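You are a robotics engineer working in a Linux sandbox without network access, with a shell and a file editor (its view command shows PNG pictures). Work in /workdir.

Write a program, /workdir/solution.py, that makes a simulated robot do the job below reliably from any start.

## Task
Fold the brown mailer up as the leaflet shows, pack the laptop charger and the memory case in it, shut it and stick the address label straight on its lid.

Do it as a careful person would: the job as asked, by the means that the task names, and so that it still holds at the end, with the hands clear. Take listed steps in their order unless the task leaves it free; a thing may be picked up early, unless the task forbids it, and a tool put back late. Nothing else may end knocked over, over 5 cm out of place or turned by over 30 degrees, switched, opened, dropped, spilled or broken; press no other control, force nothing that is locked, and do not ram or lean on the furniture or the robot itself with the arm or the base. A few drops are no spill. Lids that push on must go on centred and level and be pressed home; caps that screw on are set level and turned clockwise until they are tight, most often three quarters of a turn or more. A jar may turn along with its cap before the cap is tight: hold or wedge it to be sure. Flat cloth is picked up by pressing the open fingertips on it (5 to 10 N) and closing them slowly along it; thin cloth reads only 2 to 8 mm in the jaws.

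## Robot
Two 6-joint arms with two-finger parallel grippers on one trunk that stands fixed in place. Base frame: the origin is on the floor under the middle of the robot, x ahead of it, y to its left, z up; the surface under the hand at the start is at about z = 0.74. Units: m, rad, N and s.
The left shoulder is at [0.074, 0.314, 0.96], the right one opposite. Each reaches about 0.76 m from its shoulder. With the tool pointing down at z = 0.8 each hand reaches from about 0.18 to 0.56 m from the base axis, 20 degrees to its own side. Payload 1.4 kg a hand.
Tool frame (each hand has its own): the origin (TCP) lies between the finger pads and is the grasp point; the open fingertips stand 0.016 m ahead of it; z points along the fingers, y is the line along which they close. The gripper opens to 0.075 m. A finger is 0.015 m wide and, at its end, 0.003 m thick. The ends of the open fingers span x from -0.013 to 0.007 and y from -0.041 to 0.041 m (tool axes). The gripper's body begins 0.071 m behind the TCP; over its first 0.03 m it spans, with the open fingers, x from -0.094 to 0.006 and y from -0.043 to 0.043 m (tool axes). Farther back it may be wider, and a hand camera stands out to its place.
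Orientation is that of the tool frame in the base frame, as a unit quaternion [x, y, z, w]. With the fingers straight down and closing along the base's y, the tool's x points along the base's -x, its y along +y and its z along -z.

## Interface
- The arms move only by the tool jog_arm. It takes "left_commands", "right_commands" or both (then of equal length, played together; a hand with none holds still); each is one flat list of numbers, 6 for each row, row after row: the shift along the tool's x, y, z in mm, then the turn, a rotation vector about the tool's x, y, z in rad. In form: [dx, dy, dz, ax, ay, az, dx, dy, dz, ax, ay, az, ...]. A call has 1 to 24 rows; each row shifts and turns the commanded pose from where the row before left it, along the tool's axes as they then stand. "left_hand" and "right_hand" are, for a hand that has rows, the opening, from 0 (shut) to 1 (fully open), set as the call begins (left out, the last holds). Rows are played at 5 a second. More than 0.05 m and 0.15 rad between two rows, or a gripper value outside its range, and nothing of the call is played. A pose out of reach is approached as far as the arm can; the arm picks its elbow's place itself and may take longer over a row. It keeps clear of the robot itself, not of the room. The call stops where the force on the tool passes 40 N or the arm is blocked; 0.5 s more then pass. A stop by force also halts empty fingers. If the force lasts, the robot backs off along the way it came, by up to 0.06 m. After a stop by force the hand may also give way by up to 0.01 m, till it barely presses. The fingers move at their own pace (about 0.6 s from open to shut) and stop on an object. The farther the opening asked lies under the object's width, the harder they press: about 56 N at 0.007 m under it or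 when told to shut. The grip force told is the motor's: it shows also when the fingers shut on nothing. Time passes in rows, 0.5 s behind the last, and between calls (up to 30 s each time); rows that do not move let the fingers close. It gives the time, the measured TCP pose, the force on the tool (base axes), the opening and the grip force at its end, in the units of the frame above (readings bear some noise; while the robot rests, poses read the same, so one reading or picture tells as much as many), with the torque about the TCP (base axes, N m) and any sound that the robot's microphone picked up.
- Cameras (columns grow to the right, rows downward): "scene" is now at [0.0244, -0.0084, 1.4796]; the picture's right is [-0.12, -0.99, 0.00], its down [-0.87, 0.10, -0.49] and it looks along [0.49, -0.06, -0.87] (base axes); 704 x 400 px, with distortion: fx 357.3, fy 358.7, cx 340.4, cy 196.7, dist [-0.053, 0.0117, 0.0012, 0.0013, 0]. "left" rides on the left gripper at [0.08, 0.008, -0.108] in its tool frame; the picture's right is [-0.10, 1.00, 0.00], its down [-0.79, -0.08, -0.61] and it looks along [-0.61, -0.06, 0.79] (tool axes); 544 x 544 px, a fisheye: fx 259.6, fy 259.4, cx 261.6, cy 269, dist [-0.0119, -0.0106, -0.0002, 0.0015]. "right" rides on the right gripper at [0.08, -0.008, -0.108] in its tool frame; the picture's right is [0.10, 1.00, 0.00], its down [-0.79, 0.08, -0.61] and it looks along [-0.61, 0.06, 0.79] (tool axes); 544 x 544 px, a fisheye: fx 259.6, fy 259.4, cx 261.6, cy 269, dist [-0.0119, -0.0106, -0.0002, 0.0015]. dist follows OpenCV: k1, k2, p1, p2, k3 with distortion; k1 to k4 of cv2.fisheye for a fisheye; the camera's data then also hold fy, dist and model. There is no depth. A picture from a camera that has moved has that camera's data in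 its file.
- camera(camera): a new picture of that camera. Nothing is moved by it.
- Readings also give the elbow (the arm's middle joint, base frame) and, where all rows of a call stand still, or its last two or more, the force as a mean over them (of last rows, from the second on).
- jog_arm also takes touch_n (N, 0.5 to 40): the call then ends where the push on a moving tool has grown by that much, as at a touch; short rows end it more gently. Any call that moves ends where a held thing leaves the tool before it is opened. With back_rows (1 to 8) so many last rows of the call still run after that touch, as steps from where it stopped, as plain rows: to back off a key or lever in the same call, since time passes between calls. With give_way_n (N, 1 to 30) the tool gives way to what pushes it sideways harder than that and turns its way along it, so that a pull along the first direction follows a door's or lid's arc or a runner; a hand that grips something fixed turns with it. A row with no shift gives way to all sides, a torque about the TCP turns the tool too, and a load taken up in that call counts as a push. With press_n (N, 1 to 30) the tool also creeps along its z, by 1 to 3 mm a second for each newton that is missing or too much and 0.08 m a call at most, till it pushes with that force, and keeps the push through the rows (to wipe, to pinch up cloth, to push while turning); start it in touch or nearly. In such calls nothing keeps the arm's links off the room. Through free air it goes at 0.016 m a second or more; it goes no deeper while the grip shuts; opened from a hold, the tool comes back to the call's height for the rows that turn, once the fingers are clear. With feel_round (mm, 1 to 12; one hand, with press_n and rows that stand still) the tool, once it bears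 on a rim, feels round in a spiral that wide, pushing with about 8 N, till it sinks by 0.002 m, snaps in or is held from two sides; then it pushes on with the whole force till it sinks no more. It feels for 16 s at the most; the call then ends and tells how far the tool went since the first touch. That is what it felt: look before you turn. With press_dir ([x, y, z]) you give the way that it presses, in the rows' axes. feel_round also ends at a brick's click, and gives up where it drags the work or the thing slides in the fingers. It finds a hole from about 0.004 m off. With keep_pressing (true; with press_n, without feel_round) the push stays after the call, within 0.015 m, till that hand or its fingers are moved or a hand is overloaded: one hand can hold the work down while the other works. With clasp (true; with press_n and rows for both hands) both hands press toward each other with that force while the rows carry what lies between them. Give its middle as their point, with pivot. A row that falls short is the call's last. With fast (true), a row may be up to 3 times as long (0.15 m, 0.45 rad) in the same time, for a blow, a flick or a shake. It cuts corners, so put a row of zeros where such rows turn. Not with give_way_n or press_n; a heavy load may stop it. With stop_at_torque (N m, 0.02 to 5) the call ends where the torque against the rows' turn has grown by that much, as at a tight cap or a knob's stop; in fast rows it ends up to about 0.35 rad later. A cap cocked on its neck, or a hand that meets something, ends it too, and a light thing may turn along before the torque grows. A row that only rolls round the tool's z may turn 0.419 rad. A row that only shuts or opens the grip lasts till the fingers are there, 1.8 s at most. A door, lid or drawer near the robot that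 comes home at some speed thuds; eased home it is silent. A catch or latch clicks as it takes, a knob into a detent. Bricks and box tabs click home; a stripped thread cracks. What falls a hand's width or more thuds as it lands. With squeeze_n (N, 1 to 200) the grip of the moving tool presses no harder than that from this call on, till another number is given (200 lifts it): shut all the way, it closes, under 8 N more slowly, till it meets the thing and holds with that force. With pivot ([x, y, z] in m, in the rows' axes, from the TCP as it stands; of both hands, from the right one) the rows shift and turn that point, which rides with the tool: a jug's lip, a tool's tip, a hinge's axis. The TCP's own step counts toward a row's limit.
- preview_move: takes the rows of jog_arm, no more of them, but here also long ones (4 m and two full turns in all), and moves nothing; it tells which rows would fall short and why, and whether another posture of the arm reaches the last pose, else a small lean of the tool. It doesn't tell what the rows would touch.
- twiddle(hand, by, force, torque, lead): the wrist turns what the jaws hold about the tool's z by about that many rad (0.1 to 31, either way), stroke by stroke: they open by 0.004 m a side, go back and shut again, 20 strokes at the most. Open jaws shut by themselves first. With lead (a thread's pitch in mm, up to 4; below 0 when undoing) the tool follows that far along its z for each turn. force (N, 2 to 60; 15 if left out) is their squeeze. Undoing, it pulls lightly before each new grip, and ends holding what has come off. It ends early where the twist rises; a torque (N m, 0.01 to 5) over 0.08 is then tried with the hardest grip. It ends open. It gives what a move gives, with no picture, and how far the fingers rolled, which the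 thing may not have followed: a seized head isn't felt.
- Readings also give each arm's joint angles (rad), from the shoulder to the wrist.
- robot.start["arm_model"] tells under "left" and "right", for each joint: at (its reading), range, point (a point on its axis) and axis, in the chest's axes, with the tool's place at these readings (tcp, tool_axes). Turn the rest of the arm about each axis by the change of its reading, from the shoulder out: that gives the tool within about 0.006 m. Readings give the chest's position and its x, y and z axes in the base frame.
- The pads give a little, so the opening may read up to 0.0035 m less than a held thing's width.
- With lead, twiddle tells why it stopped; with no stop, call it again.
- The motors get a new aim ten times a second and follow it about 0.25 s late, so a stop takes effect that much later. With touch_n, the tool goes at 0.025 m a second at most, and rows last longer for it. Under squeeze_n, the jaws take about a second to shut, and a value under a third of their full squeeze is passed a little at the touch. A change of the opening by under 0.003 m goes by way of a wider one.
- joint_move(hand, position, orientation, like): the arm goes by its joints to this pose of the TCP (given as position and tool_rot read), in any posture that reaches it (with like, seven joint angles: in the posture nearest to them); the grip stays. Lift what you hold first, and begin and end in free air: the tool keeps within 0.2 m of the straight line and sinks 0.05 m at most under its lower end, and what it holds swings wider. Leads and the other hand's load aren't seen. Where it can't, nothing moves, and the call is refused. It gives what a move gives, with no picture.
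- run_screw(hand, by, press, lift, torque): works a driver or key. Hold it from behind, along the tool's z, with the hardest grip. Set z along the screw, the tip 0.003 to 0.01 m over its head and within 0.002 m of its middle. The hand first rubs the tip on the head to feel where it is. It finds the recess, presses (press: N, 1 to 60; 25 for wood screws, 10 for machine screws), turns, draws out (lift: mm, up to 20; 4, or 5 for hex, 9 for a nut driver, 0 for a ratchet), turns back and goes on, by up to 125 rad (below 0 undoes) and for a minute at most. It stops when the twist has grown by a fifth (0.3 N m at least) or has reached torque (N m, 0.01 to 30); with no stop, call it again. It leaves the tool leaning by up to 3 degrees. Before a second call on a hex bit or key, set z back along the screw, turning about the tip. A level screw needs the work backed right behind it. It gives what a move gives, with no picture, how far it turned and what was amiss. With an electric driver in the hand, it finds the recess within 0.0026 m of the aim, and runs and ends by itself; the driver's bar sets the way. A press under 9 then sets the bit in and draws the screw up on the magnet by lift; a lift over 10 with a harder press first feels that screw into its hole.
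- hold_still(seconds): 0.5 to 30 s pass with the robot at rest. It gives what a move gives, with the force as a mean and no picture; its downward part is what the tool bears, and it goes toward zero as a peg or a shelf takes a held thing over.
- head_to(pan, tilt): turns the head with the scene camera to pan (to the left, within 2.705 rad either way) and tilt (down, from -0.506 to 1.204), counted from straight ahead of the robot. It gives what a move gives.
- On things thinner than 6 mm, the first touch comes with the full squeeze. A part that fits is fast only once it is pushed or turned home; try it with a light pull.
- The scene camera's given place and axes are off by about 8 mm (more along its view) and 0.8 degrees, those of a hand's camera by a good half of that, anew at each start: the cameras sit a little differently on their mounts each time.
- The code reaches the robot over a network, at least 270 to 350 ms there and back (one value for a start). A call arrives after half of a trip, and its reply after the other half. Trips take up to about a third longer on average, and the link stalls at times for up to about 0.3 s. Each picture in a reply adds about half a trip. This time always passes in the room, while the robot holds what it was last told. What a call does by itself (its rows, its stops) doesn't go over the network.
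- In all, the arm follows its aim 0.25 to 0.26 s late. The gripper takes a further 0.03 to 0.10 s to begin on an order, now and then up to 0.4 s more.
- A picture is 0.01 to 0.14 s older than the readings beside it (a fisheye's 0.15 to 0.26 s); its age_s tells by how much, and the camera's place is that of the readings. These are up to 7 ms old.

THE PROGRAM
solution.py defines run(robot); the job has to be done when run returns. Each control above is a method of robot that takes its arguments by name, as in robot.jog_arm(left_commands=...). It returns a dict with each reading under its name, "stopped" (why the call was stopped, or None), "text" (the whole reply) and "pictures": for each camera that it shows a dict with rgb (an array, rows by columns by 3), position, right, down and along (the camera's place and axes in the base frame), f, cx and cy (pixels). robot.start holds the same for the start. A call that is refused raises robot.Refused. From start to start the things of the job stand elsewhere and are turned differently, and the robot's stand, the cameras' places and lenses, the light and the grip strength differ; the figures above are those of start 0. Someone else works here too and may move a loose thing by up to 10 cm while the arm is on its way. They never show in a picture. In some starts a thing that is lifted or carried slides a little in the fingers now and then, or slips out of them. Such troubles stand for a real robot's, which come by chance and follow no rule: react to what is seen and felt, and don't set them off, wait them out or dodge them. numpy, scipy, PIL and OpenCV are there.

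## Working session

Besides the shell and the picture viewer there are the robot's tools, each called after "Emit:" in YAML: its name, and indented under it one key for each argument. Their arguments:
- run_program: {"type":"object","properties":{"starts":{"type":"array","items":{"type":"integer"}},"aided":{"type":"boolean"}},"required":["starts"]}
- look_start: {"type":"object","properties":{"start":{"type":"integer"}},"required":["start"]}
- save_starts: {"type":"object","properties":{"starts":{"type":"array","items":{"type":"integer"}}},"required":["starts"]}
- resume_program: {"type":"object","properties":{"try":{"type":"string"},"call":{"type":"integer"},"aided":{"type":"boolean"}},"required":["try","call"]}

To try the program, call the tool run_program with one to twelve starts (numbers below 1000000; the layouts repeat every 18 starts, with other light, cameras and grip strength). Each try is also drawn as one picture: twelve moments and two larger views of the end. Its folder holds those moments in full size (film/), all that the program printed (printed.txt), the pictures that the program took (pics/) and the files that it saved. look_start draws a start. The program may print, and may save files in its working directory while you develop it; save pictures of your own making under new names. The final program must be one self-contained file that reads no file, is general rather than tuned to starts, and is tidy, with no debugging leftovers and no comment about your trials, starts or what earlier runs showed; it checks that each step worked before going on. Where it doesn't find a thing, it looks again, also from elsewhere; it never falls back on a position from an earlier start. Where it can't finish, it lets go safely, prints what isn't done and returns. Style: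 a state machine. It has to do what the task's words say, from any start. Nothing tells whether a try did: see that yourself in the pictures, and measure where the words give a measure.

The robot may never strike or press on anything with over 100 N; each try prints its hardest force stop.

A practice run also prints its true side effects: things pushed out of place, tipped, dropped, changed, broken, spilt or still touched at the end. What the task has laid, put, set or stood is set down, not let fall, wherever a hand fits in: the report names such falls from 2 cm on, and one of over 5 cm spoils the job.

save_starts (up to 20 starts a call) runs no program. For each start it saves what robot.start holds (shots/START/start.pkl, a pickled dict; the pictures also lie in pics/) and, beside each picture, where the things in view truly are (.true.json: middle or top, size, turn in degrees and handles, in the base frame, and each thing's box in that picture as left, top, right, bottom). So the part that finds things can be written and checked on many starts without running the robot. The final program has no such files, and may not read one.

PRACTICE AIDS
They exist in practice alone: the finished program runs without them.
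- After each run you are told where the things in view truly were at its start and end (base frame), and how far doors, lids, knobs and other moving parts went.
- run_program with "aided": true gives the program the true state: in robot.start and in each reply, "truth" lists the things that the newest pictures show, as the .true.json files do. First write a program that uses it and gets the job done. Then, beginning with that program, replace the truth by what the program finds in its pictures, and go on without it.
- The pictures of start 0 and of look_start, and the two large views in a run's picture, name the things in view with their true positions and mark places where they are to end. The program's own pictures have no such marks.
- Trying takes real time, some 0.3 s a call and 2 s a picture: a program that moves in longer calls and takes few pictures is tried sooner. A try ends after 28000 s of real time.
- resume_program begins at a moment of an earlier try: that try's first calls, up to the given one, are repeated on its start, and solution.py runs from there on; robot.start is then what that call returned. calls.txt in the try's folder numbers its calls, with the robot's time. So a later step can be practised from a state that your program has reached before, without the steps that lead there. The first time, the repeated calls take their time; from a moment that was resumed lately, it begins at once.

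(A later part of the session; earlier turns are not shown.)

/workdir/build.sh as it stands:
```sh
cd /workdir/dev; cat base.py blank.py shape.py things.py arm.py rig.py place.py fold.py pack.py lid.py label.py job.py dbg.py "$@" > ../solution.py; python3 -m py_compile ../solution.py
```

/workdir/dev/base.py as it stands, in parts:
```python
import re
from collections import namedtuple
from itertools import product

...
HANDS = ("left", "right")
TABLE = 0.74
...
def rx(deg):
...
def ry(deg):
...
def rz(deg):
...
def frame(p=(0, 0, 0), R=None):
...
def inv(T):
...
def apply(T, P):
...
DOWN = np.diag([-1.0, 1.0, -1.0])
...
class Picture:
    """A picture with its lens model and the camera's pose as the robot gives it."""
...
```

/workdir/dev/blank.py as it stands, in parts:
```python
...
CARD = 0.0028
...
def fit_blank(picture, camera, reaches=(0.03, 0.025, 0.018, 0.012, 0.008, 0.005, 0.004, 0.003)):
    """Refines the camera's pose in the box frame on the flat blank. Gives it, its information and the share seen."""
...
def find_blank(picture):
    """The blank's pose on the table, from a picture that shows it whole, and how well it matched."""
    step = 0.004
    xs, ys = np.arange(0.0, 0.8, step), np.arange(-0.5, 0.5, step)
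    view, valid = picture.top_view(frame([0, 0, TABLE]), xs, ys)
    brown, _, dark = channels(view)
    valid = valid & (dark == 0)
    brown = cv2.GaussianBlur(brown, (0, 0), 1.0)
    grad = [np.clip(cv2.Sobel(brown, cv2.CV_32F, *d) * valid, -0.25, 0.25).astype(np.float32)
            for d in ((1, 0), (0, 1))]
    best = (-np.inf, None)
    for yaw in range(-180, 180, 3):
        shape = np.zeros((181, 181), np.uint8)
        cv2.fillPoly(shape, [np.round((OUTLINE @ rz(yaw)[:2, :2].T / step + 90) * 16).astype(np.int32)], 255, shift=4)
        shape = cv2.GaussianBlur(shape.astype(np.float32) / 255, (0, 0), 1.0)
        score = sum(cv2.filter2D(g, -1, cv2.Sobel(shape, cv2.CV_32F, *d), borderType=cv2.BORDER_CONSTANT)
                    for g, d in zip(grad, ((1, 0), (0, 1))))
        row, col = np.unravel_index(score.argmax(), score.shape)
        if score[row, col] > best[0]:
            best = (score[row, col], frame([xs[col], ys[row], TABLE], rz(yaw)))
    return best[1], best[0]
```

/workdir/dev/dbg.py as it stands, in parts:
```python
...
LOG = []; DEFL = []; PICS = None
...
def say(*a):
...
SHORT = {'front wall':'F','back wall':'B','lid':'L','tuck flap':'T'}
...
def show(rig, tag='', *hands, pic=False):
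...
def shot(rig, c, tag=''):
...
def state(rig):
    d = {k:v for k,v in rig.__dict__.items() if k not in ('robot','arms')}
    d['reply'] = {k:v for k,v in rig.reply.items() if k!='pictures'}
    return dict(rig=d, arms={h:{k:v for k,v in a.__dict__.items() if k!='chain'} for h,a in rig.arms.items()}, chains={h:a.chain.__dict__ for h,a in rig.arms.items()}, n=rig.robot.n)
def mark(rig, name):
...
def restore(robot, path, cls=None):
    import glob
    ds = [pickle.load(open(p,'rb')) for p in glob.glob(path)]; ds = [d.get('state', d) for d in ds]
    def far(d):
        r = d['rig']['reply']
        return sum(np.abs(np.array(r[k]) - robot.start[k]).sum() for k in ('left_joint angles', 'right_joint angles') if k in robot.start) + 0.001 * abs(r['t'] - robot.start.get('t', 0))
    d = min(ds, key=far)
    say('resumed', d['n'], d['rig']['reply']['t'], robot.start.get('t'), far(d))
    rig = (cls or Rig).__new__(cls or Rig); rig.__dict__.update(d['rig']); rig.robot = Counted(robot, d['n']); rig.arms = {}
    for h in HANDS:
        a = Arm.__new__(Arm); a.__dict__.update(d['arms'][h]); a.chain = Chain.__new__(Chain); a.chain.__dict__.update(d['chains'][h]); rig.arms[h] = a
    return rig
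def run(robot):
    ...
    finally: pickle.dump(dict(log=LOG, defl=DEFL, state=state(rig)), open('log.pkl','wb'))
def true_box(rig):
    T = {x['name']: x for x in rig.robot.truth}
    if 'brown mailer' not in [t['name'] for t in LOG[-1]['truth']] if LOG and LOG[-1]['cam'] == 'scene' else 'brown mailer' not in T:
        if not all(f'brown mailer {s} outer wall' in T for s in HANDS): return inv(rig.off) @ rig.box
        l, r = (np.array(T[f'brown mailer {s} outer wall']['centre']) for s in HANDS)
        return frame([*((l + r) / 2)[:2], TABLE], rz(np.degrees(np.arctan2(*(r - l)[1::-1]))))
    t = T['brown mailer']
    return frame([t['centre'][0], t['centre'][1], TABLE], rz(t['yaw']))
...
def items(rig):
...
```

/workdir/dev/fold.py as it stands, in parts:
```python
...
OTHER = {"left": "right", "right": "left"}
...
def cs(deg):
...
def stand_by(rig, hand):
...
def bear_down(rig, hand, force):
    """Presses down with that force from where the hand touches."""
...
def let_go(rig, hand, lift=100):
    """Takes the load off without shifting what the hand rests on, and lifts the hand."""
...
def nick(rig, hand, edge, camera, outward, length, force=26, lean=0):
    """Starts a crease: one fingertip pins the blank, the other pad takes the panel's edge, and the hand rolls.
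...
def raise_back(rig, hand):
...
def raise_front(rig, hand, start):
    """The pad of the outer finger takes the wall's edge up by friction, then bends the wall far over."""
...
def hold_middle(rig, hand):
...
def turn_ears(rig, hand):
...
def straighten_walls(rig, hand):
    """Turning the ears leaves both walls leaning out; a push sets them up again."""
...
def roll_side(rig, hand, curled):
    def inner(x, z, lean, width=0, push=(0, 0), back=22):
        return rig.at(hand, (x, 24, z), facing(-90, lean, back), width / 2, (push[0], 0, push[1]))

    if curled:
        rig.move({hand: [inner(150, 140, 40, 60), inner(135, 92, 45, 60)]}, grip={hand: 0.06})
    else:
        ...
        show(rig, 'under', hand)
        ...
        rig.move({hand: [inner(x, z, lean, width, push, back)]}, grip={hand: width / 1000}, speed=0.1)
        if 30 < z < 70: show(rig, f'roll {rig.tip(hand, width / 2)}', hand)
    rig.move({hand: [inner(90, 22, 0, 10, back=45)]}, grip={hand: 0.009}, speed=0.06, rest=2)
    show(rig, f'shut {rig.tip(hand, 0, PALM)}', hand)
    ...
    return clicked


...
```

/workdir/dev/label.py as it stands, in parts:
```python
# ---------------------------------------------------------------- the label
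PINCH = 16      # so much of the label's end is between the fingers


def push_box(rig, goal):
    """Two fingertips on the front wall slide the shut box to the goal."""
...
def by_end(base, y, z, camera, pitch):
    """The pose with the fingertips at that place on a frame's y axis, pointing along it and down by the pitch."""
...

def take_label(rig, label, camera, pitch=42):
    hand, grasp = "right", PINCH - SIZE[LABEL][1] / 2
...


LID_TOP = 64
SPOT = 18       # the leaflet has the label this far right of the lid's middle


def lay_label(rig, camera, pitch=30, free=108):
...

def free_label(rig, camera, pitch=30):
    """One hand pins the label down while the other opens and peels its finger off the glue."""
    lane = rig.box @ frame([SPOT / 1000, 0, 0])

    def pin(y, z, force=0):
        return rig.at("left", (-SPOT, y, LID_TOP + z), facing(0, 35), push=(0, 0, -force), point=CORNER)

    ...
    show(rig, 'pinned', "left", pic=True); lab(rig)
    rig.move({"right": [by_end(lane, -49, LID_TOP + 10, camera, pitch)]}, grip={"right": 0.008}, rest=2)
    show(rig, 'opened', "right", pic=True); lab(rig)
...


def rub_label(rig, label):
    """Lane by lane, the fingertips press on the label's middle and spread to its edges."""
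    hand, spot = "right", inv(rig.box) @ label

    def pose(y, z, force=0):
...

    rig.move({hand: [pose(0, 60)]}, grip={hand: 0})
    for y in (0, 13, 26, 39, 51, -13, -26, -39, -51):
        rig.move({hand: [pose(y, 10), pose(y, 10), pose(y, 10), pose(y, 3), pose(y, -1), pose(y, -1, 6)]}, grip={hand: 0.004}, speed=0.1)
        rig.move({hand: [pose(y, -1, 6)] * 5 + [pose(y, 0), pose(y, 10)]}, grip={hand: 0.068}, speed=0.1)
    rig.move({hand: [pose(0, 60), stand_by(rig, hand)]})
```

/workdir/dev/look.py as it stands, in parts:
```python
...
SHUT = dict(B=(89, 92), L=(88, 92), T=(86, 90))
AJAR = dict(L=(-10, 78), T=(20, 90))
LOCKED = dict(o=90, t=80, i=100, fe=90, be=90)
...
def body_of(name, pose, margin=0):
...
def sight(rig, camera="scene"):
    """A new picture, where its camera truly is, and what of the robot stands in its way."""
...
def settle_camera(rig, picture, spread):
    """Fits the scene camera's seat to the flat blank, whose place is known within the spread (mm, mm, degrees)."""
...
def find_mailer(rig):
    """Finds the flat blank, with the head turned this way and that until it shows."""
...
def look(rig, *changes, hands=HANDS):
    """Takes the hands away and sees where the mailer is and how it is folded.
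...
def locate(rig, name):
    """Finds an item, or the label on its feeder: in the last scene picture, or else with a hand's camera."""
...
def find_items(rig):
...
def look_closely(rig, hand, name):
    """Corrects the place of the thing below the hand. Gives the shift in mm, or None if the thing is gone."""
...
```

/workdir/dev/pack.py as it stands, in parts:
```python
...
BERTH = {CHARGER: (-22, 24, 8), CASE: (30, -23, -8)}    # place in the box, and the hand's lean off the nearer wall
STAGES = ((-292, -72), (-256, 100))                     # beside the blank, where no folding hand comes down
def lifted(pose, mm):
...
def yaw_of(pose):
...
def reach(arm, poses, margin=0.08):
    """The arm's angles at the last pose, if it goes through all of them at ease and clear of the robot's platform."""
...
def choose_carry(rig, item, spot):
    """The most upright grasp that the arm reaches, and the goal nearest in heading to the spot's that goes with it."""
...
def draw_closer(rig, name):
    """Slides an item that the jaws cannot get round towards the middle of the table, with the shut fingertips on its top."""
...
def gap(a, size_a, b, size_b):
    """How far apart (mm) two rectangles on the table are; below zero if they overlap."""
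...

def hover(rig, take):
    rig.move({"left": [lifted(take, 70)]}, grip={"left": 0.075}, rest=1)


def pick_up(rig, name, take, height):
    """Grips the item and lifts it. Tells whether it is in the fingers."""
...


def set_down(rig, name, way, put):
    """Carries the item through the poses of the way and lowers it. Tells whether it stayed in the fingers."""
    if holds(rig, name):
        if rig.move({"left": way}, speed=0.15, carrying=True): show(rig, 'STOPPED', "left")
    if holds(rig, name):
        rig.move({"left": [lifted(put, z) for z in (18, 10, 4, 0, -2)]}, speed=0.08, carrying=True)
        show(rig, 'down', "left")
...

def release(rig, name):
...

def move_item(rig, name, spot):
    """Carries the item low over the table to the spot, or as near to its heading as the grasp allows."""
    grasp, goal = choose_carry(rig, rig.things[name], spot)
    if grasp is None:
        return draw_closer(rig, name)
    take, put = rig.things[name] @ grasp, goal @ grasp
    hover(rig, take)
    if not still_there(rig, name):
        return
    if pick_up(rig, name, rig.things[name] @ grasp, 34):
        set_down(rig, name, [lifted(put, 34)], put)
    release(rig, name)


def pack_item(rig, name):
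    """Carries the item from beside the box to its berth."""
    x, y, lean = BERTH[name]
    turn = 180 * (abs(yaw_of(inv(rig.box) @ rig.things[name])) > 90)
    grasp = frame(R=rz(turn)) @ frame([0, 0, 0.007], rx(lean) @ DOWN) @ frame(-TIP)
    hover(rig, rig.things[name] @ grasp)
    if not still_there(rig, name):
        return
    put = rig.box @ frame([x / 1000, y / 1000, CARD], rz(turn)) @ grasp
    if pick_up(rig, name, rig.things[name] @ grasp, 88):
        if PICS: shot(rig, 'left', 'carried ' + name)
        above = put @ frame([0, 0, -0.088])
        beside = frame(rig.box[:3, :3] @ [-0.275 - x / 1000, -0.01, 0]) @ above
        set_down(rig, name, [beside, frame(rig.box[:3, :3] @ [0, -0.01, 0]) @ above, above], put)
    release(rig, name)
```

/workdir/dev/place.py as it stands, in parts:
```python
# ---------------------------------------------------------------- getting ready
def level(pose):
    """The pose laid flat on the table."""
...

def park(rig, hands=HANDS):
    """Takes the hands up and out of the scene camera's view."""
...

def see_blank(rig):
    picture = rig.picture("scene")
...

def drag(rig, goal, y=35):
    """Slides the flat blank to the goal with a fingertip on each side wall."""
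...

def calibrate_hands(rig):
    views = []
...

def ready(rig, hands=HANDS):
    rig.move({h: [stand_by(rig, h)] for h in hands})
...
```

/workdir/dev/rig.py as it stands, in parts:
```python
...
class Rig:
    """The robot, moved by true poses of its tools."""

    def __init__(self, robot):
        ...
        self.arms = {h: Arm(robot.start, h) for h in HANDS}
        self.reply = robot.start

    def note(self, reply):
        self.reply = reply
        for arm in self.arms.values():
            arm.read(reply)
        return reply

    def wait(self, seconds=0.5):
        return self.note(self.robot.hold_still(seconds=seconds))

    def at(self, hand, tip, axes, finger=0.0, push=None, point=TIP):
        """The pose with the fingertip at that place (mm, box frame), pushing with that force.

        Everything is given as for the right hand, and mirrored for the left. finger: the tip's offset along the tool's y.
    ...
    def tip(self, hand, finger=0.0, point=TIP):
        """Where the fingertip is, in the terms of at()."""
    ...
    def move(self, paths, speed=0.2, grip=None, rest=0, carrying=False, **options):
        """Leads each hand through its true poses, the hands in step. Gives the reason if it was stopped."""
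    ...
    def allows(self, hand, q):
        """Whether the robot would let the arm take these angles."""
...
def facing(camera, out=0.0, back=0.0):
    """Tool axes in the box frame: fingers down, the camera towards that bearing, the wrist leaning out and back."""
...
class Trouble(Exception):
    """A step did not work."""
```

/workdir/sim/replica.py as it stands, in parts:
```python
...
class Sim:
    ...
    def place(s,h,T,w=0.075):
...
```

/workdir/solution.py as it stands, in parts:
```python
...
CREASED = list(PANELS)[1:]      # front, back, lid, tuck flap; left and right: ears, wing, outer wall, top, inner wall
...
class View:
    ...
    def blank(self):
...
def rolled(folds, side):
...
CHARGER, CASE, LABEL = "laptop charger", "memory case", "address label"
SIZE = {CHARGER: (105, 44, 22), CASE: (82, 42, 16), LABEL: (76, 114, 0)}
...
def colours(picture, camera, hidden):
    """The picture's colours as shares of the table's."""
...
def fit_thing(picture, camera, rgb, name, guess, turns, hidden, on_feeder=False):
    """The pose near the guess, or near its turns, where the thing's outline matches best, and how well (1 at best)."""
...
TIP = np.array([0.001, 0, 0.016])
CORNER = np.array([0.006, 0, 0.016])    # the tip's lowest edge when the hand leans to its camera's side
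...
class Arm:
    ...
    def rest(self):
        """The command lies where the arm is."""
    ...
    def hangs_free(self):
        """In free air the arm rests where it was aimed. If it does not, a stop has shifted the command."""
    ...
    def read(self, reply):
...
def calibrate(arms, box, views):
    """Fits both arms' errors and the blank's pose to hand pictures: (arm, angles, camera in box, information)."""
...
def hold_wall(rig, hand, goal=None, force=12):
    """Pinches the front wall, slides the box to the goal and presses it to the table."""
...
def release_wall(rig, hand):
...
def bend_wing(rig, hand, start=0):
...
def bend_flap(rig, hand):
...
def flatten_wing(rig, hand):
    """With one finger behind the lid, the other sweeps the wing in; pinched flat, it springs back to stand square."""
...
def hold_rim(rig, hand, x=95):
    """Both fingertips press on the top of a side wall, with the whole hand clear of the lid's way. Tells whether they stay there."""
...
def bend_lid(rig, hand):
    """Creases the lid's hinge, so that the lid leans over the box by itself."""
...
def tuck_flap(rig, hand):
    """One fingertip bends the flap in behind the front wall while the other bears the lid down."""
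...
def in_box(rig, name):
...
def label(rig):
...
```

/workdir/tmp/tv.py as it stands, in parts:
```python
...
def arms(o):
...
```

View /workdir/tmp/a.png

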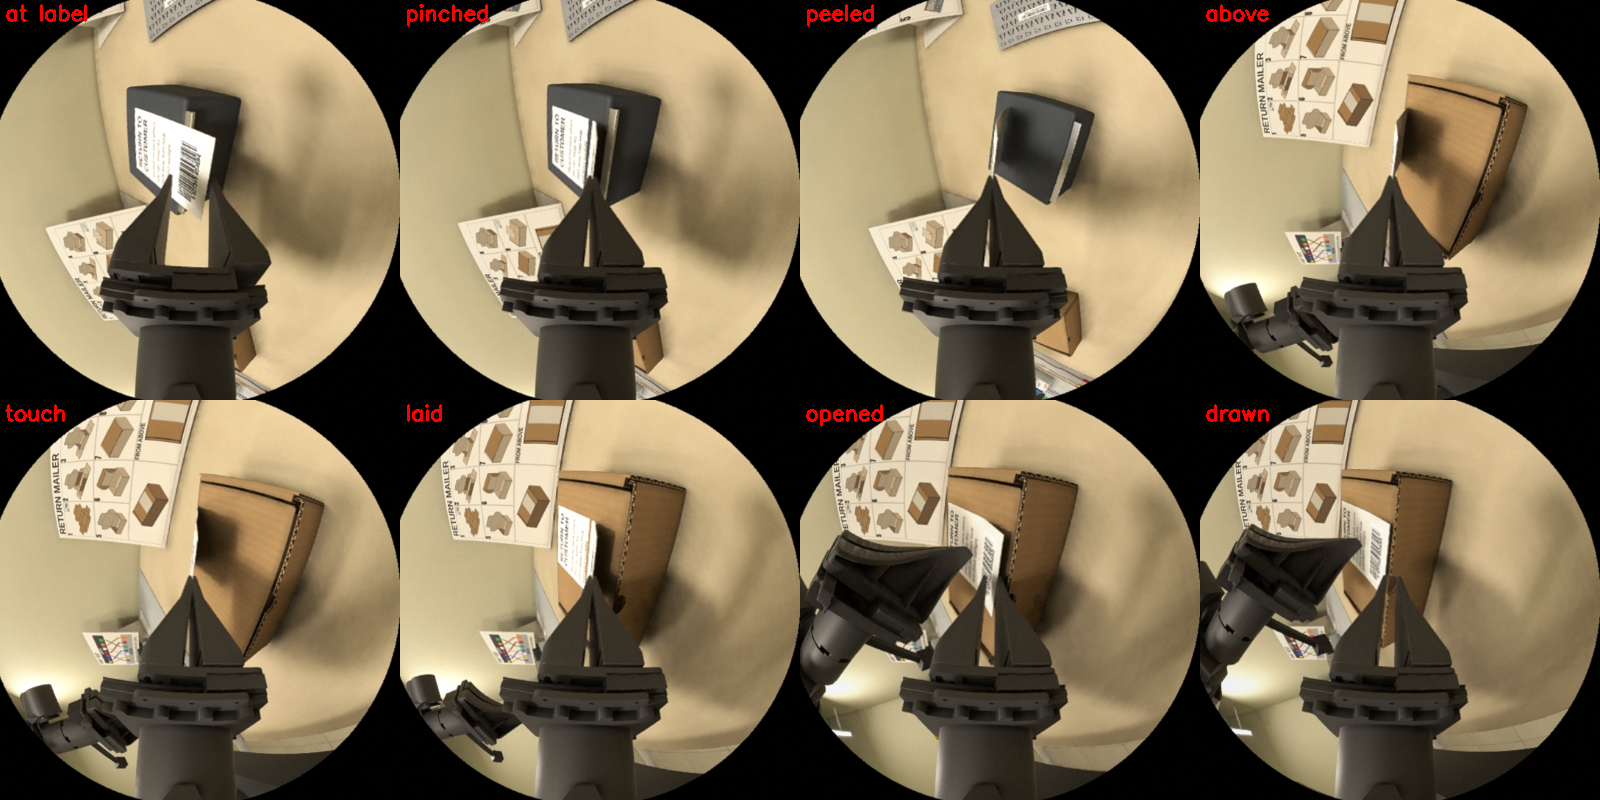

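```bash
cd /workdir; cp -r dev tmp/dev_truth_backup; python3 - <<'E'
import re
def sub(f,a,b,n=1):
    s=open(f).read(); assert a in s,(f,a); open(f,'w').write(s.replace(a,b) if n==0 else s.replace(a,b,n))
# blank
sub('dev/blank.py','''"""The blank's pose on the table, from a picture that shows it whole, and how well it matched."""''','''"""The blank's rough pose on the table, from a picture that shows it whole."""''')
sub('dev/blank.py','return best[1], best[0]','return best[1]')
# rig
sub('dev/rig.py','''    """The robot, moved by true poses of its tools."""
''','''    """The robot, moved by true poses of its tools, and what it knows of the table."""
''')
sub('dev/rig.py','''        self.reply = robot.start

''','''        self.reply = robot.start
        self.seat = np.eye(4)                       # how the scene camera sits off its given pose
        self.seen = self.floor = None               # the last sight of the scene, and the floor in it
        self.box = self.place = None                # where the mailer is, and where it is worked on
        self.folds = dict.fromkeys(CREASED, 0.0)
        self.things = {}
        self.tries = Counter()

    @property
    def rise(self):
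        """The lid's angle over the box."""
        return 180 - self.folds["L"] - self.folds["B"]

''')
sub('dev/base.py','from collections import namedtuple','from collections import Counter, namedtuple')
# place
s=open('dev/place.py').read()
s=s[:s.index('def level(')]+s[s.index('def park('):]
s=s[:s.index('def see_blank(')]+s[s.index('def drag('):]
a=s.index('def calibrate_hands('); b=s.index('def ready(')
s=s[:a]+'''# From the blank's middle, for the left hand: the tool's x and y and its height, then its yaw, pitch and roll.
SHOWINGS = [((0.02, 0.08, 0.87), 0, 0, 0), ((-0.02, 0.02, 0.81), 45, 0, 0), ((0.02, 0.0, 0.81), 0, -20, 0),
            ((0.04, 0.04, 0.82), -90, -20, 0), ((0.06, 0.03, 0.82), -120, 0, 0), ((-0.02, 0.12, 0.81), -30, 20, 0),
            ((-0.02, 0.12, 0.81), -30, 0, -25)]


def calibrate_hands(rig):
    """Learns where the tools truly are from the hand cameras' views of the flat blank. Tells whether there were enough."""
    views = []
    for hand, arm in rig.arms.items():
        s = arm.side
        for (x, y, z), yaw, pitch, roll in SHOWINGS:
            pose = frame([rig.box[0, 3] + x, rig.box[1, 3] + s * y, z], rz(s * yaw) @ ry(pitch) @ rx(-s * roll) @ DOWN)
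            try:
                rig.move({hand: [pose]}, rest=1)
            except Trouble:
                continue
            picture = rig.picture(hand)
            camera, information, share = fit_blank(picture, inv(rig.box) @ picture.pose)
            if share > 0.45:
                views.append((arm, arm.q, camera, information))
        rig.move({hand: [frame([0.33, s * 0.28, 0.92], DOWN)]}, grip={hand: 0})
        if sum(view[0] is arm for view in views) < 4:
            return False
    rig.box, misfit = calibrate(rig.arms, rig.box, views)
    say('cal', rig.box[:3, 3] * 1000, misfit)
    return np.median(misfit) < 3


'''+s[b:]
open('dev/place.py','w').write(s)
# pack
s=open('dev/pack.py').read()
a=s.index('def hover('); b=s.index('def pick_up(')
s=s[:a]+'''def in_box(box, pose, name):
    return (np.abs(apply(inv(box), body_of(name, pose))[:, :2]) < [0.094, 0.064]).all()


def hover(rig, name, grasp):
    """Takes the open hand over the item for a close look. Gives what look_closely gives."""
    rig.move({"left": [lifted(rig.things[name] @ grasp, 70)]}, grip={"left": 0.075}, rest=1)
    return look_closely(rig, "left", name)


'''+s[b:]
s=s.replace('''        if rig.move({"left": way}, speed=0.15, carrying=True): show(rig, 'STOPPED', "left")
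''','''        rig.move({"left": way}, speed=0.15, carrying=True)
        show(rig, 'carried', "left")
''')
a=s.index('def move_item(')
s=s[:a]+'''def move_item(rig, name, spot):
    """Carries the item low over the table to the spot, or as near to its heading as the grasp allows."""
    for _ in range(3):
        grasp, goal = choose_carry(rig, rig.things[name], spot)
        if grasp is None:
            return draw_closer(rig, name)
        shift = hover(rig, name, grasp)
        if shift is None:
            return
        if shift < 12:
            if pick_up(rig, name, rig.things[name] @ grasp, 34) and set_down(rig, name, [lifted(goal @ grasp, 34)], goal @ grasp):
                rig.things[name] = goal
            return release(rig, name)


def pack_item(rig, name):
    """Carries the item from beside the box to its berth."""
    x, y, lean = BERTH[name]
    turn = 180 * (abs(yaw_of(inv(rig.box) @ rig.things[name])) > 90)
    grasp = frame(R=rz(turn)) @ frame([0, 0, 0.007], rx(lean) @ DOWN) @ frame(-TIP)
    shift = hover(rig, name, grasp)
    if shift is None or shift > 15:
        return
    berth = rig.box @ frame([x / 1000, y / 1000, CARD], rz(turn))
    above = berth @ grasp @ frame([0, 0, -0.088])
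    way = [frame(rig.box[:3, :3] @ [aside, -0.01, 0]) @ above for aside in (-0.275 - x / 1000, 0)] + [above]
    if pick_up(rig, name, rig.things[name] @ grasp, 88) and set_down(rig, name, way, berth @ grasp):
        rig.things[name] = berth
    release(rig, name)
'''
open('dev/pack.py','w').write(s)
sub('dev/fold.py','''        if 30 < z < 70: show(rig, f'roll {rig.tip(hand, width / 2)}', hand)
''','')
# label
s=open('dev/label.py').read()
s=s.replace('PINCH = 16      # so much of the label\'s end is between the fingers\n','''LID_TOP = 64
SPOT = 18       # the leaflet has the label this far right of the lid's middle
DROOP = 11      # by so many degrees the held label hangs below the line of the fingers
''')
a=s.index('def take_label('); b=s.index('def free_label(')
s=s[:a]+'''def take_label(rig, camera, pinch, pitch=42):
    """Pinches so many mm of the label's free end and peels it off the feeder. Tells whether it came off."""
    hand, grasp = "right", pinch - SIZE[LABEL][1] / 2

    def pose(along, z):
        return by_end(rig.things[LABEL], grasp + along, z, camera, pitch)

    for _ in range(3):
        rig.move({hand: [pose(-25, 60)]}, grip={hand: 0.03}, rest=1)
        rig.arms[hand].hangs_free()
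        shift = look_closely(rig, hand, LABEL)
        if shift is None or shift < 12:
            break
    if shift is None:
        return False
    rig.move({hand: [pose(-25, 1)]}, speed=0.1)
    rig.move({hand: [pose(0, 1)]}, speed=0.05)
    show(rig, 'at label', hand)
    rig.move({hand: [pose(0, 1)]}, grip={hand: 0}, rest=3)
    show(rig, 'pinched', hand)
    rig.move({hand: [pose(39, 95)]}, speed=0.04, carrying=True, rest=1)
    rig.arms[hand].hangs_free()
    show(rig, 'peeled', hand); lab(rig)
    return look_closely(rig, hand, LABEL) is None


def aim_label(rig, camera, pitch=18):
    """Shows the held label to the scene camera. Gives the lane for the hand that puts the label straight on its spot."""
    lane = rig.box @ frame([SPOT / 1000, 0, 0])
    rig.move({"right": [by_end(lane, -45, LID_TOP + 95, camera, pitch)]}, carrying=True, rest=3)
    held = lane @ frame([0, -0.045, (LID_TOP + 95) / 1000], rx(-pitch - DROOP)) @ frame([0, 0.045, 0])
    picture, view, hidden = sight(rig)
    fit = fit_thing(picture, view, colours(picture, view, hidden), LABEL, held, [0], hidden)
    slip = frame([0, 0.045, 0]) @ inv(held) @ fit.pose @ frame([0, -0.045, 0])
    say('in hand', fit.quality, slip[:2, 3] * 1000, yaw_of(slip)); lab(rig)
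    if fit.quality < 0.3:
        return lane
    return lane @ frame(R=rz(-yaw_of(slip))) @ frame([-(inv(held) @ fit.pose)[0, 3], 0, 0])


def lay_label(rig, lane, camera, pitch=30, free=110):
    """Sets the far end down at the hinge and swings the held end down onto the lid."""
    def pose(slope, lift=0):
        c, n = cs(slope)
        return by_end(lane, 57 - free * c, LID_TOP + free * n + lift, camera, pitch)

    rig.move({"right": [pose(pitch + DROOP, 30), pose(pitch + DROOP, 8)]}, carrying=True)
    rig.move({"right": [pose(pitch + DROOP, -3)]}, speed=0.03, carrying=True)
    rig.move({"right": [pose(a, -2) for a in np.linspace(pitch + DROOP, 4.5, 6)]}, speed=0.05, carrying=True)
    show(rig, 'laid', "right", pic=True); lab(rig)


'''+s[b:]
s=s.replace('''def free_label(rig, camera, pitch=30):
    """One hand pins the label down while the other opens and peels its finger off the glue."""
    lane = rig.box @ frame([SPOT / 1000, 0, 0])

''','''def free_label(rig, lane, camera, pitch=30):
    """One hand pins the label down while the other opens and peels its finger off the glue."""
''')
s=s.replace("by_end(lane, -49, LID","by_end(lane, -51, LID")
s=s.replace('''def rub_label(rig, label):
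    """Lane by lane, the fingertips press on the label's middle and spread to its edges."""
    hand, spot = "right", inv(rig.box) @ label
''','''def rub_label(rig):
    """One hand holds the lid. Lane by lane, the other's fingertips press on the label's middle and spread to its edges."""
    hand, spot = "right", inv(rig.box) @ rig.things[LABEL]
''')
s=s.replace('''    rig.move({hand: [pose(0, 60)]}, grip={hand: 0})
''','''    rig.move({"left": [rig.at("left", (66, 0, LID_TOP + 40), facing(0, 45), point=CORNER)]}, grip={"left": 0})
    rig.move({"left": [rig.at("left", (66, 0, LID_TOP + z), facing(0, 45), point=CORNER) for z in (12, 5, 0, -2)]}, speed=0.08)
    bear_down(rig, "left", 12)
    show(rig, 'lid held', "left")
    rig.move({hand: [pose(0, 60)]}, grip={hand: 0})
''')
s=s.replace('''    rig.move({hand: [pose(0, 60), stand_by(rig, hand)]})''','''    rig.move({hand: [pose(0, 60), stand_by(rig, hand)]})
    let_go(rig, "left", 60)


def see_label(rig):
    """Finds the label on the lid. Tells whether it lies there."""
    picture, camera, hidden = rig.seen
    spot = rig.box @ frame([SPOT / 1000, 0, LID_TOP / 1000])
    fit = fit_thing(picture, camera, colours(picture, camera, hidden), LABEL, spot, [-20, 0, 20], hidden)
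    rig.things[LABEL] = fit.pose
    say('on lid', fit.quality, (inv(rig.box) @ fit.pose)[:2, 3] * 1000, yaw_of(inv(rig.box) @ fit.pose)); lab(rig)
    return fit.quality > 0.3''')
open('dev/label.py','w').write(s)
E
cat > dev/job.py <<'E'


# ---------------------------------------------------------------- the job, state by state
# Each state goes by what was last seen: it names the next state if its part is done, or else has one try at it.
LEFT, RIGHT = HANDS


def off_by(pose, goal):
    """How far (mm) and by what turn (degrees) a pose on the table is off the goal."""
    d = inv(goal) @ pose
    return 1000 * np.abs(d[:2, 3]).max(), abs(yaw_of(d))


def bring(rig, goal, shift=12, turn=4):
    """Slides the mailer to the goal, unless it is there within so many mm and degrees."""
    for _ in range(4):
        if (np.array(off_by(rig.box, goal)) < (shift, turn)).all():
            return
        if rig.folds["F"] > 70:
            ready(rig, [LEFT])
            hold_wall(rig, LEFT, goal, 0)
            release_wall(rig, LEFT)
        else:
            drag(rig, goal, 35 if rig.folds["B"] < 20 else -5)
        look(rig)
    if max(off_by(rig.box, goal)) > 25:
        raise Trouble("the mailer does not slide into place")


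def survey(rig):
    """Finds the blank and the feeder, and picks a place to work: in reach of both hands and clear of the feeder."""
    find_mailer(rig)
    rig.seen = sight(rig)
    locate(rig, LABEL)
    rig.place = frame([0.357, np.clip(rig.things[LABEL][1, 3] + 0.335, 0.02, 0.06), TABLE], rz(-90))
    return learn_hands


def learn_hands(rig):
    look(rig)
    bring(rig, frame([rig.place[0, 3], np.clip(rig.box[1, 3], -0.09, rig.place[1, 3]), TABLE], rz(-90)), 20, 6)
    calibrated = calibrate_hands(rig)
    park(rig)
    picture = rig.picture("scene")
    unmoved = calibrated and max(off_by(find_blank(picture), rig.box)) < 30
    return lay_ready if unmoved and settle_camera(rig, picture, (0.3, 0.3, 0.1)) else learn_hands


def stage(rig, k):
    return rig.place @ frame([*np.array(STAGES[k]) / 1000, 0])


def staged(rig, name, k):
    shift, turn = off_by(rig.things[name], stage(rig, k))
    return shift < 16 and min(turn, 180 - turn) < 14


def lay_ready(rig):
    """Lays both items beside the work place, out of the hands' way."""
    find_items(rig)
    plans = []
    for order in ((CHARGER, CASE), (CASE, CHARGER)):
        for k, name in enumerate(order):
            other = order[1 - k]
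            room = gap(stage(rig, k), (110, 70, 0), rig.things[other], SIZE[other])
            way = sum(np.linalg.norm((rig.things[n] - stage(rig, j))[:2, 3]) for j, n in enumerate(order))
            if not staged(rig, name, k):
                plans.append((way + 0.05 * max(0, 5 - room), name, k))
            elif staged(rig, other, 1 - k):
                return nick_strips
    _, name, k = min(plans)
    move_item(rig, name, stage(rig, k))
    return lay_ready


def nick_strips(rig):
    """Starts the creases of the flat panels that a finger has to get under later."""
    hand = next((h for h in HANDS if rig.folds[h[0] + "i"] < 8), None)
    if hand is None:
        return nick_wing
    bring(rig, rig.place)
    nick(rig, hand, (230, 0), -90, 0, 65)
    look(rig, {hand[0] + "i": (0, 40)})
    return nick_strips


def nick_wing(rig):
    if rig.folds["lw"] > 11:
        return nick_front
    bring(rig, rig.place)
    nick(rig, LEFT, (142, 196), -90, 0, 57, lean=34)
    look(rig, dict(lw=(0, 45)))
    return nick_wing


def nick_front(rig):
    if rig.folds["F"] > 16:
        return back_wall
    bring(rig, frame([0.013, 0, 0]) @ rig.place, 7)
    nick(rig, LEFT, (50, -124.5), 0, -90, 65, 24)
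    look(rig, dict(F=(0, 45)))
    return nick_front


def back_wall(rig):
    if rig.folds["B"] > 66:
        return front_wall
    bring(rig, rig.place, 14, 5)
    ready(rig)
    raise_back(rig, LEFT)
    look(rig, dict(B=(0, 95), L=(-22, 8)))
    return back_wall


def front_wall(rig):
    if rig.folds["F"] > 75:
        return ears
    if rig.folds["F"] <= 16:
        return nick_front
    bring(rig, rig.place, 20, 8)
    ready(rig)
    raise_front(rig, LEFT, rig.folds["F"])
    look(rig, dict(F=(0, 95)))
    return front_wall


def open_side(rig):
    """The hand whose side wall is to be folded next."""
    return next((h for h in HANDS if not rolled(rig.folds, h[0])), None)


def ears(rig):
    hand = open_side(rig)
    if hand is None:
        return pack
    if min(rig.folds[hand[0] + "fe"], rig.folds[hand[0] + "be"]) > 65:
        return side_wall
    bring(rig, rig.place, 20, 7)
    ready(rig)
    hold_middle(rig, OTHER[hand])
    turn_ears(rig, hand)
    if hand == LEFT:
        straighten_walls(rig, hand)
    let_go(rig, OTHER[hand], 130)
    look(rig, {hand[0] + "fe": (0, 98), hand[0] + "be": (0, 98)})
    return ears


def side_wall(rig):
    hand = open_side(rig)
    bring(rig, rig.place, 20, 7)
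    ready(rig)
    hold_middle(rig, OTHER[hand])
    roll_side(rig, hand, rig.folds[hand[0] + "i"] > 45)
    let_go(rig, OTHER[hand], 130)
    look(rig, {hand[0] + "o": (0, 90), hand[0] + "t": (0, 84), hand[0] + "i": (0, 102)})
    return ears


def pack(rig):
    find_items(rig)
    for name, other in ((CHARGER, CASE), (CASE, CHARGER)):
        if in_box(rig.box, rig.things[name], name):
            continue
        turn = off_by(rig.things[name], rig.box)[1]
        if min(turn, 180 - turn) < 40 and -0.34 < apply(inv(rig.box), rig.things[name][:3, 3])[0] < -0.17:
            pack_item(rig, name)
        else:
            spots = stage(rig, 0), stage(rig, 1)
            move_item(rig, name, max(spots, key=lambda spot: gap(spot, SIZE[name], rig.things[other], SIZE[other])))
        return pack
    return wings


def wings(rig):
    hand = next((h for h in HANDS if rig.folds[h[0] + "w"] < 84), None)
    if hand is None:
        return flap
    wing = hand[0] + "w"
    ready(rig)
    hold_wall(rig, OTHER[hand], rig.place)
    if rig.folds[wing] < 40:
        bend_wing(rig, hand, rig.folds[wing])
    look(rig, {wing: (0, 97), "L": (-20, 10)}, hands=[hand])
    if rig.folds[wing] > 35:
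        ready(rig, [hand])
        flatten_wing(rig, hand)
    release_wall(rig, OTHER[hand])
    look(rig, {wing: (0, 97), "L": (-20, 10)})
    return wings


def flap(rig):
    if rig.folds["T"] > 32:
        return shut
    ready(rig)
    hold_wall(rig, LEFT, rig.place)
    bend_flap(rig, RIGHT)
    release_wall(rig, LEFT)
    look(rig, dict(T=(0, 56), L=(-14, 1)))
    return flap


def shut(rig):
    if rig.rise < 6:
        return fetch_label
    if rig.rise > 75:
        bring(rig, rig.place, 20, 7)
    ready(rig)
    if not hold_rim(rig, LEFT):
        let_go(rig, LEFT, 90)
        look(rig)
        return shut
    if rig.rise > 75:
        bend_lid(rig, RIGHT)
        look(rig, AJAR, hands=[RIGHT])
        ready(rig, [RIGHT])
    tuck_flap(rig, RIGHT)
    look(rig, SHUT, AJAR)
    return shut


def fetch_label(rig):
    """Turns the box so that the hand can lay the label on it, and takes the label."""
    locate(rig, LABEL)
    ready(rig)
    way = [(-69, 0), (-44, 0), (-5, 95)]
    sides = [c for c in (0, 180) if reach(rig.arms[RIGHT], [by_end(rig.things[LABEL], y, z, c, 42) for y, z in way], 0.05) is not None]
    rig.grip_side = (sides + [0])[0]
    say('camera', sides)
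    goal = frame([0.415, rig.place[1, 3], TABLE], rz(-75 if rig.grip_side == 0 else -60))
    if (np.array(off_by(rig.box, goal)) > (20, 7)).any() and rig.tries[fetch_label] < 3:
        push_box(rig, goal)
    elif take_label(rig, rig.grip_side, min(11 + rig.tries[fetch_label], 16)):
        return stick_label
    else:
        rig.move({RIGHT: [rig.arms[RIGHT].goal]}, grip={RIGHT: 0.03}, rest=2)
    look(rig, SHUT, AJAR)
    return fetch_label if rig.rise < 6 else shut


def stick_label(rig):
    lane = aim_label(rig, rig.grip_side)
    lay_label(rig, lane, rig.grip_side)
    free_label(rig, lane, rig.grip_side)
    rig.things[LABEL] = rig.box @ frame([SPOT / 1000, 0, LID_TOP / 1000])
    look(rig, SHUT)
    if not see_label(rig):
        raise Trouble("the label is not on the lid")
    return rub_down


def rub_down(rig):
    ready(rig)
    rub_label(rig)
    look(rig, SHUT, AJAR)
    if not see_label(rig) or off_by(rig.things[LABEL], rig.box)[1] > 8:
        raise Trouble("the label does not lie straight on the lid")
    if rig.rise > 6:
        raise Trouble("the lid has come open")
    return None


# The states in their order: how often each may come up, and what is missing until it is through.
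STATES = {survey: (1, "finding the things"), learn_hands: (3, "calibrating the hands"), lay_ready: (12, "laying the items ready"),
          nick_strips: (9, "creasing the side strips"), nick_wing: (6, "creasing the left wing"),
          nick_front: (9, "creasing the front wall"), back_wall: (8, "raising the back wall"),
          front_wall: (8, "raising the front wall"), ears: (18, "turning the ears in"), side_wall: (8, "rolling the side walls"),
          pack: (12, "packing the charger and the memory case"), wings: (7, "folding the lid's wings"),
          flap: (4, "folding the tuck flap"), shut: (7, "shutting the lid"), fetch_label: (7, "taking the label"),
          stick_label: (1, "sticking the label on"), rub_down: (1, "rubbing the label down")}


def withdraw(rig):
    """Sets down what a hand holds, lets go and takes both hands away."""
    for hand, arm in rig.arms.items():
        arm.rest()
        if arm.width > 0.03 and arm.squeeze > 10:
            rig.move({hand: [frame([0, 0, TABLE + 0.02 - arm.goal[2, 3]]) @ arm.goal]}, speed=0.05, touch_n=12)
        rig.move({hand: [arm.goal]}, grip={hand: arm.width + 0.008}, rest=2)
        let_go(rig, hand, 80)
    park(rig)


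def work(rig, state):
    """Goes through the states from this one on. Where one does not succeed, it lets go and tells what is not done."""
    try:
        while state:
            rig.tries[state] += 1
            if rig.tries[state] > STATES[state][0]:
                raise Trouble(f"{STATES[state][1]} does not succeed")
            mark(rig, state.__name__ + str(rig.tries[state]))
            state = state(rig)
        print("The mailer is folded, packed, shut and labelled.")
    except (Trouble, rig.robot.Refused) as trouble:
        say('Trouble:', traceback.format_exc()[-500:])
        missing = [what for _, what in list(STATES.values())[list(STATES).index(state):]]
        print(f"Stopped: {trouble}. Not done: {'; '.join(missing)}.")
        with suppress(Trouble, rig.robot.Refused):
            withdraw(rig)
E
python3 - <<'E'
import re
def sub(f,a,b):
    s=open(f).read(); assert a in s,(f,a); open(f,'w').write(s.replace(a,b,1))
sub('dev/base.py','from itertools','from contextlib import suppress\nfrom itertools')
sub('dev/rig.py','        self.tries = Counter()\n','        self.grip_side = 0                          # the bearing of the hand\'s camera while it holds the label\n        self.tries = Counter()\n')
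s=open('dev/dbg.py').read()
s=s[:s.index('def true_box(')]+'''Rig.picture = lambda self, c: shot(self, c, sys._getframe(2).f_code.co_name)
def fresh(): return {t['name']: t for t in LOG[-1]['truth'] or []}
def true_box(rig):
    t = {x['name']: x for x in rig.robot.truth}['brown mailer']
    return frame([t['centre'][0], t['centre'][1], TABLE], rz(t['yaw']))
def compare(rig, fit):
    T = fresh(); o = f"#{rig.robot.n} look q{fit.quality:.2f} |{rig.box[0,3]*1000:.0f},{rig.box[1,3]*1000:.0f},{yaw_of(rig.box):.0f}"
    if 'brown mailer' in T:
        d = inv(true_box(rig)) @ rig.box; o += f" err{d[0,3]*1000:.0f},{d[1,3]*1000:.0f},{yaw_of(d):.1f}" + (f" TILT{T['brown mailer']['tilt']}" if T['brown mailer']['tilt'] > 1 else '')
    now = {SHORT[n[13:]]: t['now'] for n, t in T.items() if n[13:] in SHORT and 'now' in t}
    for k, v in rig.folds.items():
        if k[0] in 'lr' and k[1:] in LOCKED and rolled(rig.folds, k[0]) and abs(v - now.get(k, v)) < 9: continue
        if abs(v) > 3 or abs(now.get(k, 0)) > 3: o += f" {k}={v:.0f}" + (f"/{now[k]:.0f}" + '!' * int(abs(v - now[k]) > 9) if k in now else '')
    say(o)
def compare_thing(rig, name):
    t = fresh().get(name); p = rig.things[name]
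    say(f"  {name[:6]} {p[0,3]*1000:.0f},{p[1,3]*1000:.0f},{yaw_of(p):.0f}", *([f"err{(p[:2,3]-t['centre'][:2])*1000} {(yaw_of(p)-t['yaw']+90)%180-90:.0f} z{t['centre'][2]} t{t['tilt']}"] if t else []))
def lab(rig):
    if rig.robot.truth: say(*[f"  label {apply(inv(true_box(rig)), t['centre'])*1000} y{t['yaw']-yaw_of(true_box(rig)):.0f} t{t['tilt']} {np.array(t['foot_top_z'])*1000-740}" for t in rig.robot.truth if 'address' in t['name']])
'''
s=s.replace("    d['reply'] = ","    d['tries'] = {k.__name__: v for k, v in rig.tries.items()}\n    d['seen'] = rig.seen and (rig.seen[0].__dict__, *rig.seen[1:])\n    d['reply'] = ")
s=s.replace("rig.arms = {}\n","rig.arms = {}\n    rig.tries = Counter({globals()[k]: v for k, v in rig.tries.items() if k in globals()})\n    if rig.seen: p = Picture.__new__(Picture); p.__dict__.update(rig.seen[0]); rig.seen = (p, *rig.seen[1:])\n")
open('dev/dbg.py','w').write(s)
E
sed -i 's/place.py fold.py/place.py look.py fold.py/' build.sh; cat dev/all.py dev/x.py; ./build.sh all.py; python3 -m pyflakes solution.py 2>/dev/null | head; grep -n "0.355" dev/*.py | head; cat tmp/dry.py | head -30
```

```text
RESUME = None; PICS = None
def go(rig): work(rig, survey)
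RESUME = '/workdir/runs/067_start*/cp_label1.pkl'; PICS = 'hand'
def go(rig):
    label(rig)
"""kinematic dry run of solution.py from its checkpoint: reports unreachable poses"""
import sys, os, pickle, numpy as np
sys.path.insert(0,'/workdir'); os.makedirs('/tmp/dry',exist_ok=True); os.chdir('/tmp/dry')
if os.path.exists('out.txt'): os.remove('out.txt')
import solution as S
from scipy.spatial.transform import Rotation as Rot
class Refused(Exception): pass
class Fake:
    Refused = Refused
    def __init__(s):
        s.start = pickle.load(open('/workdir/shots/16/start.pkl','rb')); s.t=0
        rig = S.restore(s, S.RESUME); s.arms = rig.arms
        s.q = {h:a.aimed for h,a in rig.arms.items()}; s.cmd = {h:a.command for h,a in rig.arms.items()}; s.w={h:a.width for h,a in rig.arms.items()}
    def reply(s):
        r = dict(stopped=None, text='', t=s.t, pictures=s.start['pictures'])
        for h,a in s.arms.items():
            q7=np.zeros(7); q7[a.chain.used]=s.q[h]
            r.update({h+'_position':s.cmd[h][:3,3], h+'_tool_rot':Rot.from_matrix(s.cmd[h][:3,:3]).as_quat(), h+'_joint angles':q7, h+'_ft_force':[0,0,0], h+'_wrist_torque':[0,0,0], h+'_gripper_width':s.w[h], h+'_gripper_force':0})
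        return r
    def jog_arm(s, **k):
        n=0
        for h,a in s.arms.items():
            rows = np.array(k.get(h+'_commands',[])).reshape(-1,6); n=max(n,len(rows))
            for r in rows:
                s.cmd[h] = s.cmd[h] @ S.twist(np.r_[r[:3]/1000, r[3:]]); s.q[h]=a.chain.inverse(s.cmd[h], s.q[h])[0]
            if h+'_hand' in k: s.w[h]=k[h+'_hand']*0.075
        s.t += n/5+0.9
        return s.reply()
    def hold_still(s, seconds): s.t+=seconds; return s.reply()
    def head_to(s, **k): return s.reply()
```

```bash
cd /workdir; python3 - <<'E'
def sub(f,a,b):
    s=open(f).read(); assert a in s,(f,a); open(f,'w').write(s.replace(a,b,1))
sub('dev/label.py','''    return look_closely(rig, hand, LABEL) is None''','''    shift = look_closely(rig, hand, LABEL)
    return shift is None or shift > 15''')
sub('dev/job.py','rig.folds["T"] > 32','rig.folds["T"] > 36')
E
cat > tmp/names.py <<'E'
import sys,dis,builtins,types,importlib.util
sp=importlib.util.spec_from_file_location('s','/workdir/solution.py'); m=importlib.util.module_from_spec(sp); sp.loader.exec_module(m)
used=set()
def walk(c):
    for i in dis.get_instructions(c):
        if i.opname in('LOAD_GLOBAL','LOAD_NAME'):
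            used.add(i.argval)
            if i.opname=='LOAD_GLOBAL' and not hasattr(m,i.argval) and not hasattr(builtins,i.argval): print('undefined',i.argval,c.co_name)
    for k in c.co_consts:
        if isinstance(k,types.CodeType): walk(k)
walk(compile(open('/workdir/solution.py').read(),'s','exec'))
print('unused',[n for n in vars(m) if n not in used and not n.startswith('__')])
E
./build.sh all.py; python3 tmp/names.py
```

```text
unused ['os', 'run']
```

```bash
cd /workdir; ./build.sh all.py; python3 tmp/names.py; tail -3 solution.py; ls runs | tail -2
```

```text
unused ['os', 'run']
    if rig.robot.truth: say(*[f"  label {apply(inv(true_box(rig)), t['centre'])*1000} y{t['yaw']-yaw_of(true_box(rig)):.0f} t{t['tilt']} {np.array(t['foot_top_z'])*1000-740}" for t in rig.robot.truth if 'address' in t['name']])
RESUME = None; PICS = None
def go(rig): work(rig, survey)
068_start9
069_start9
```

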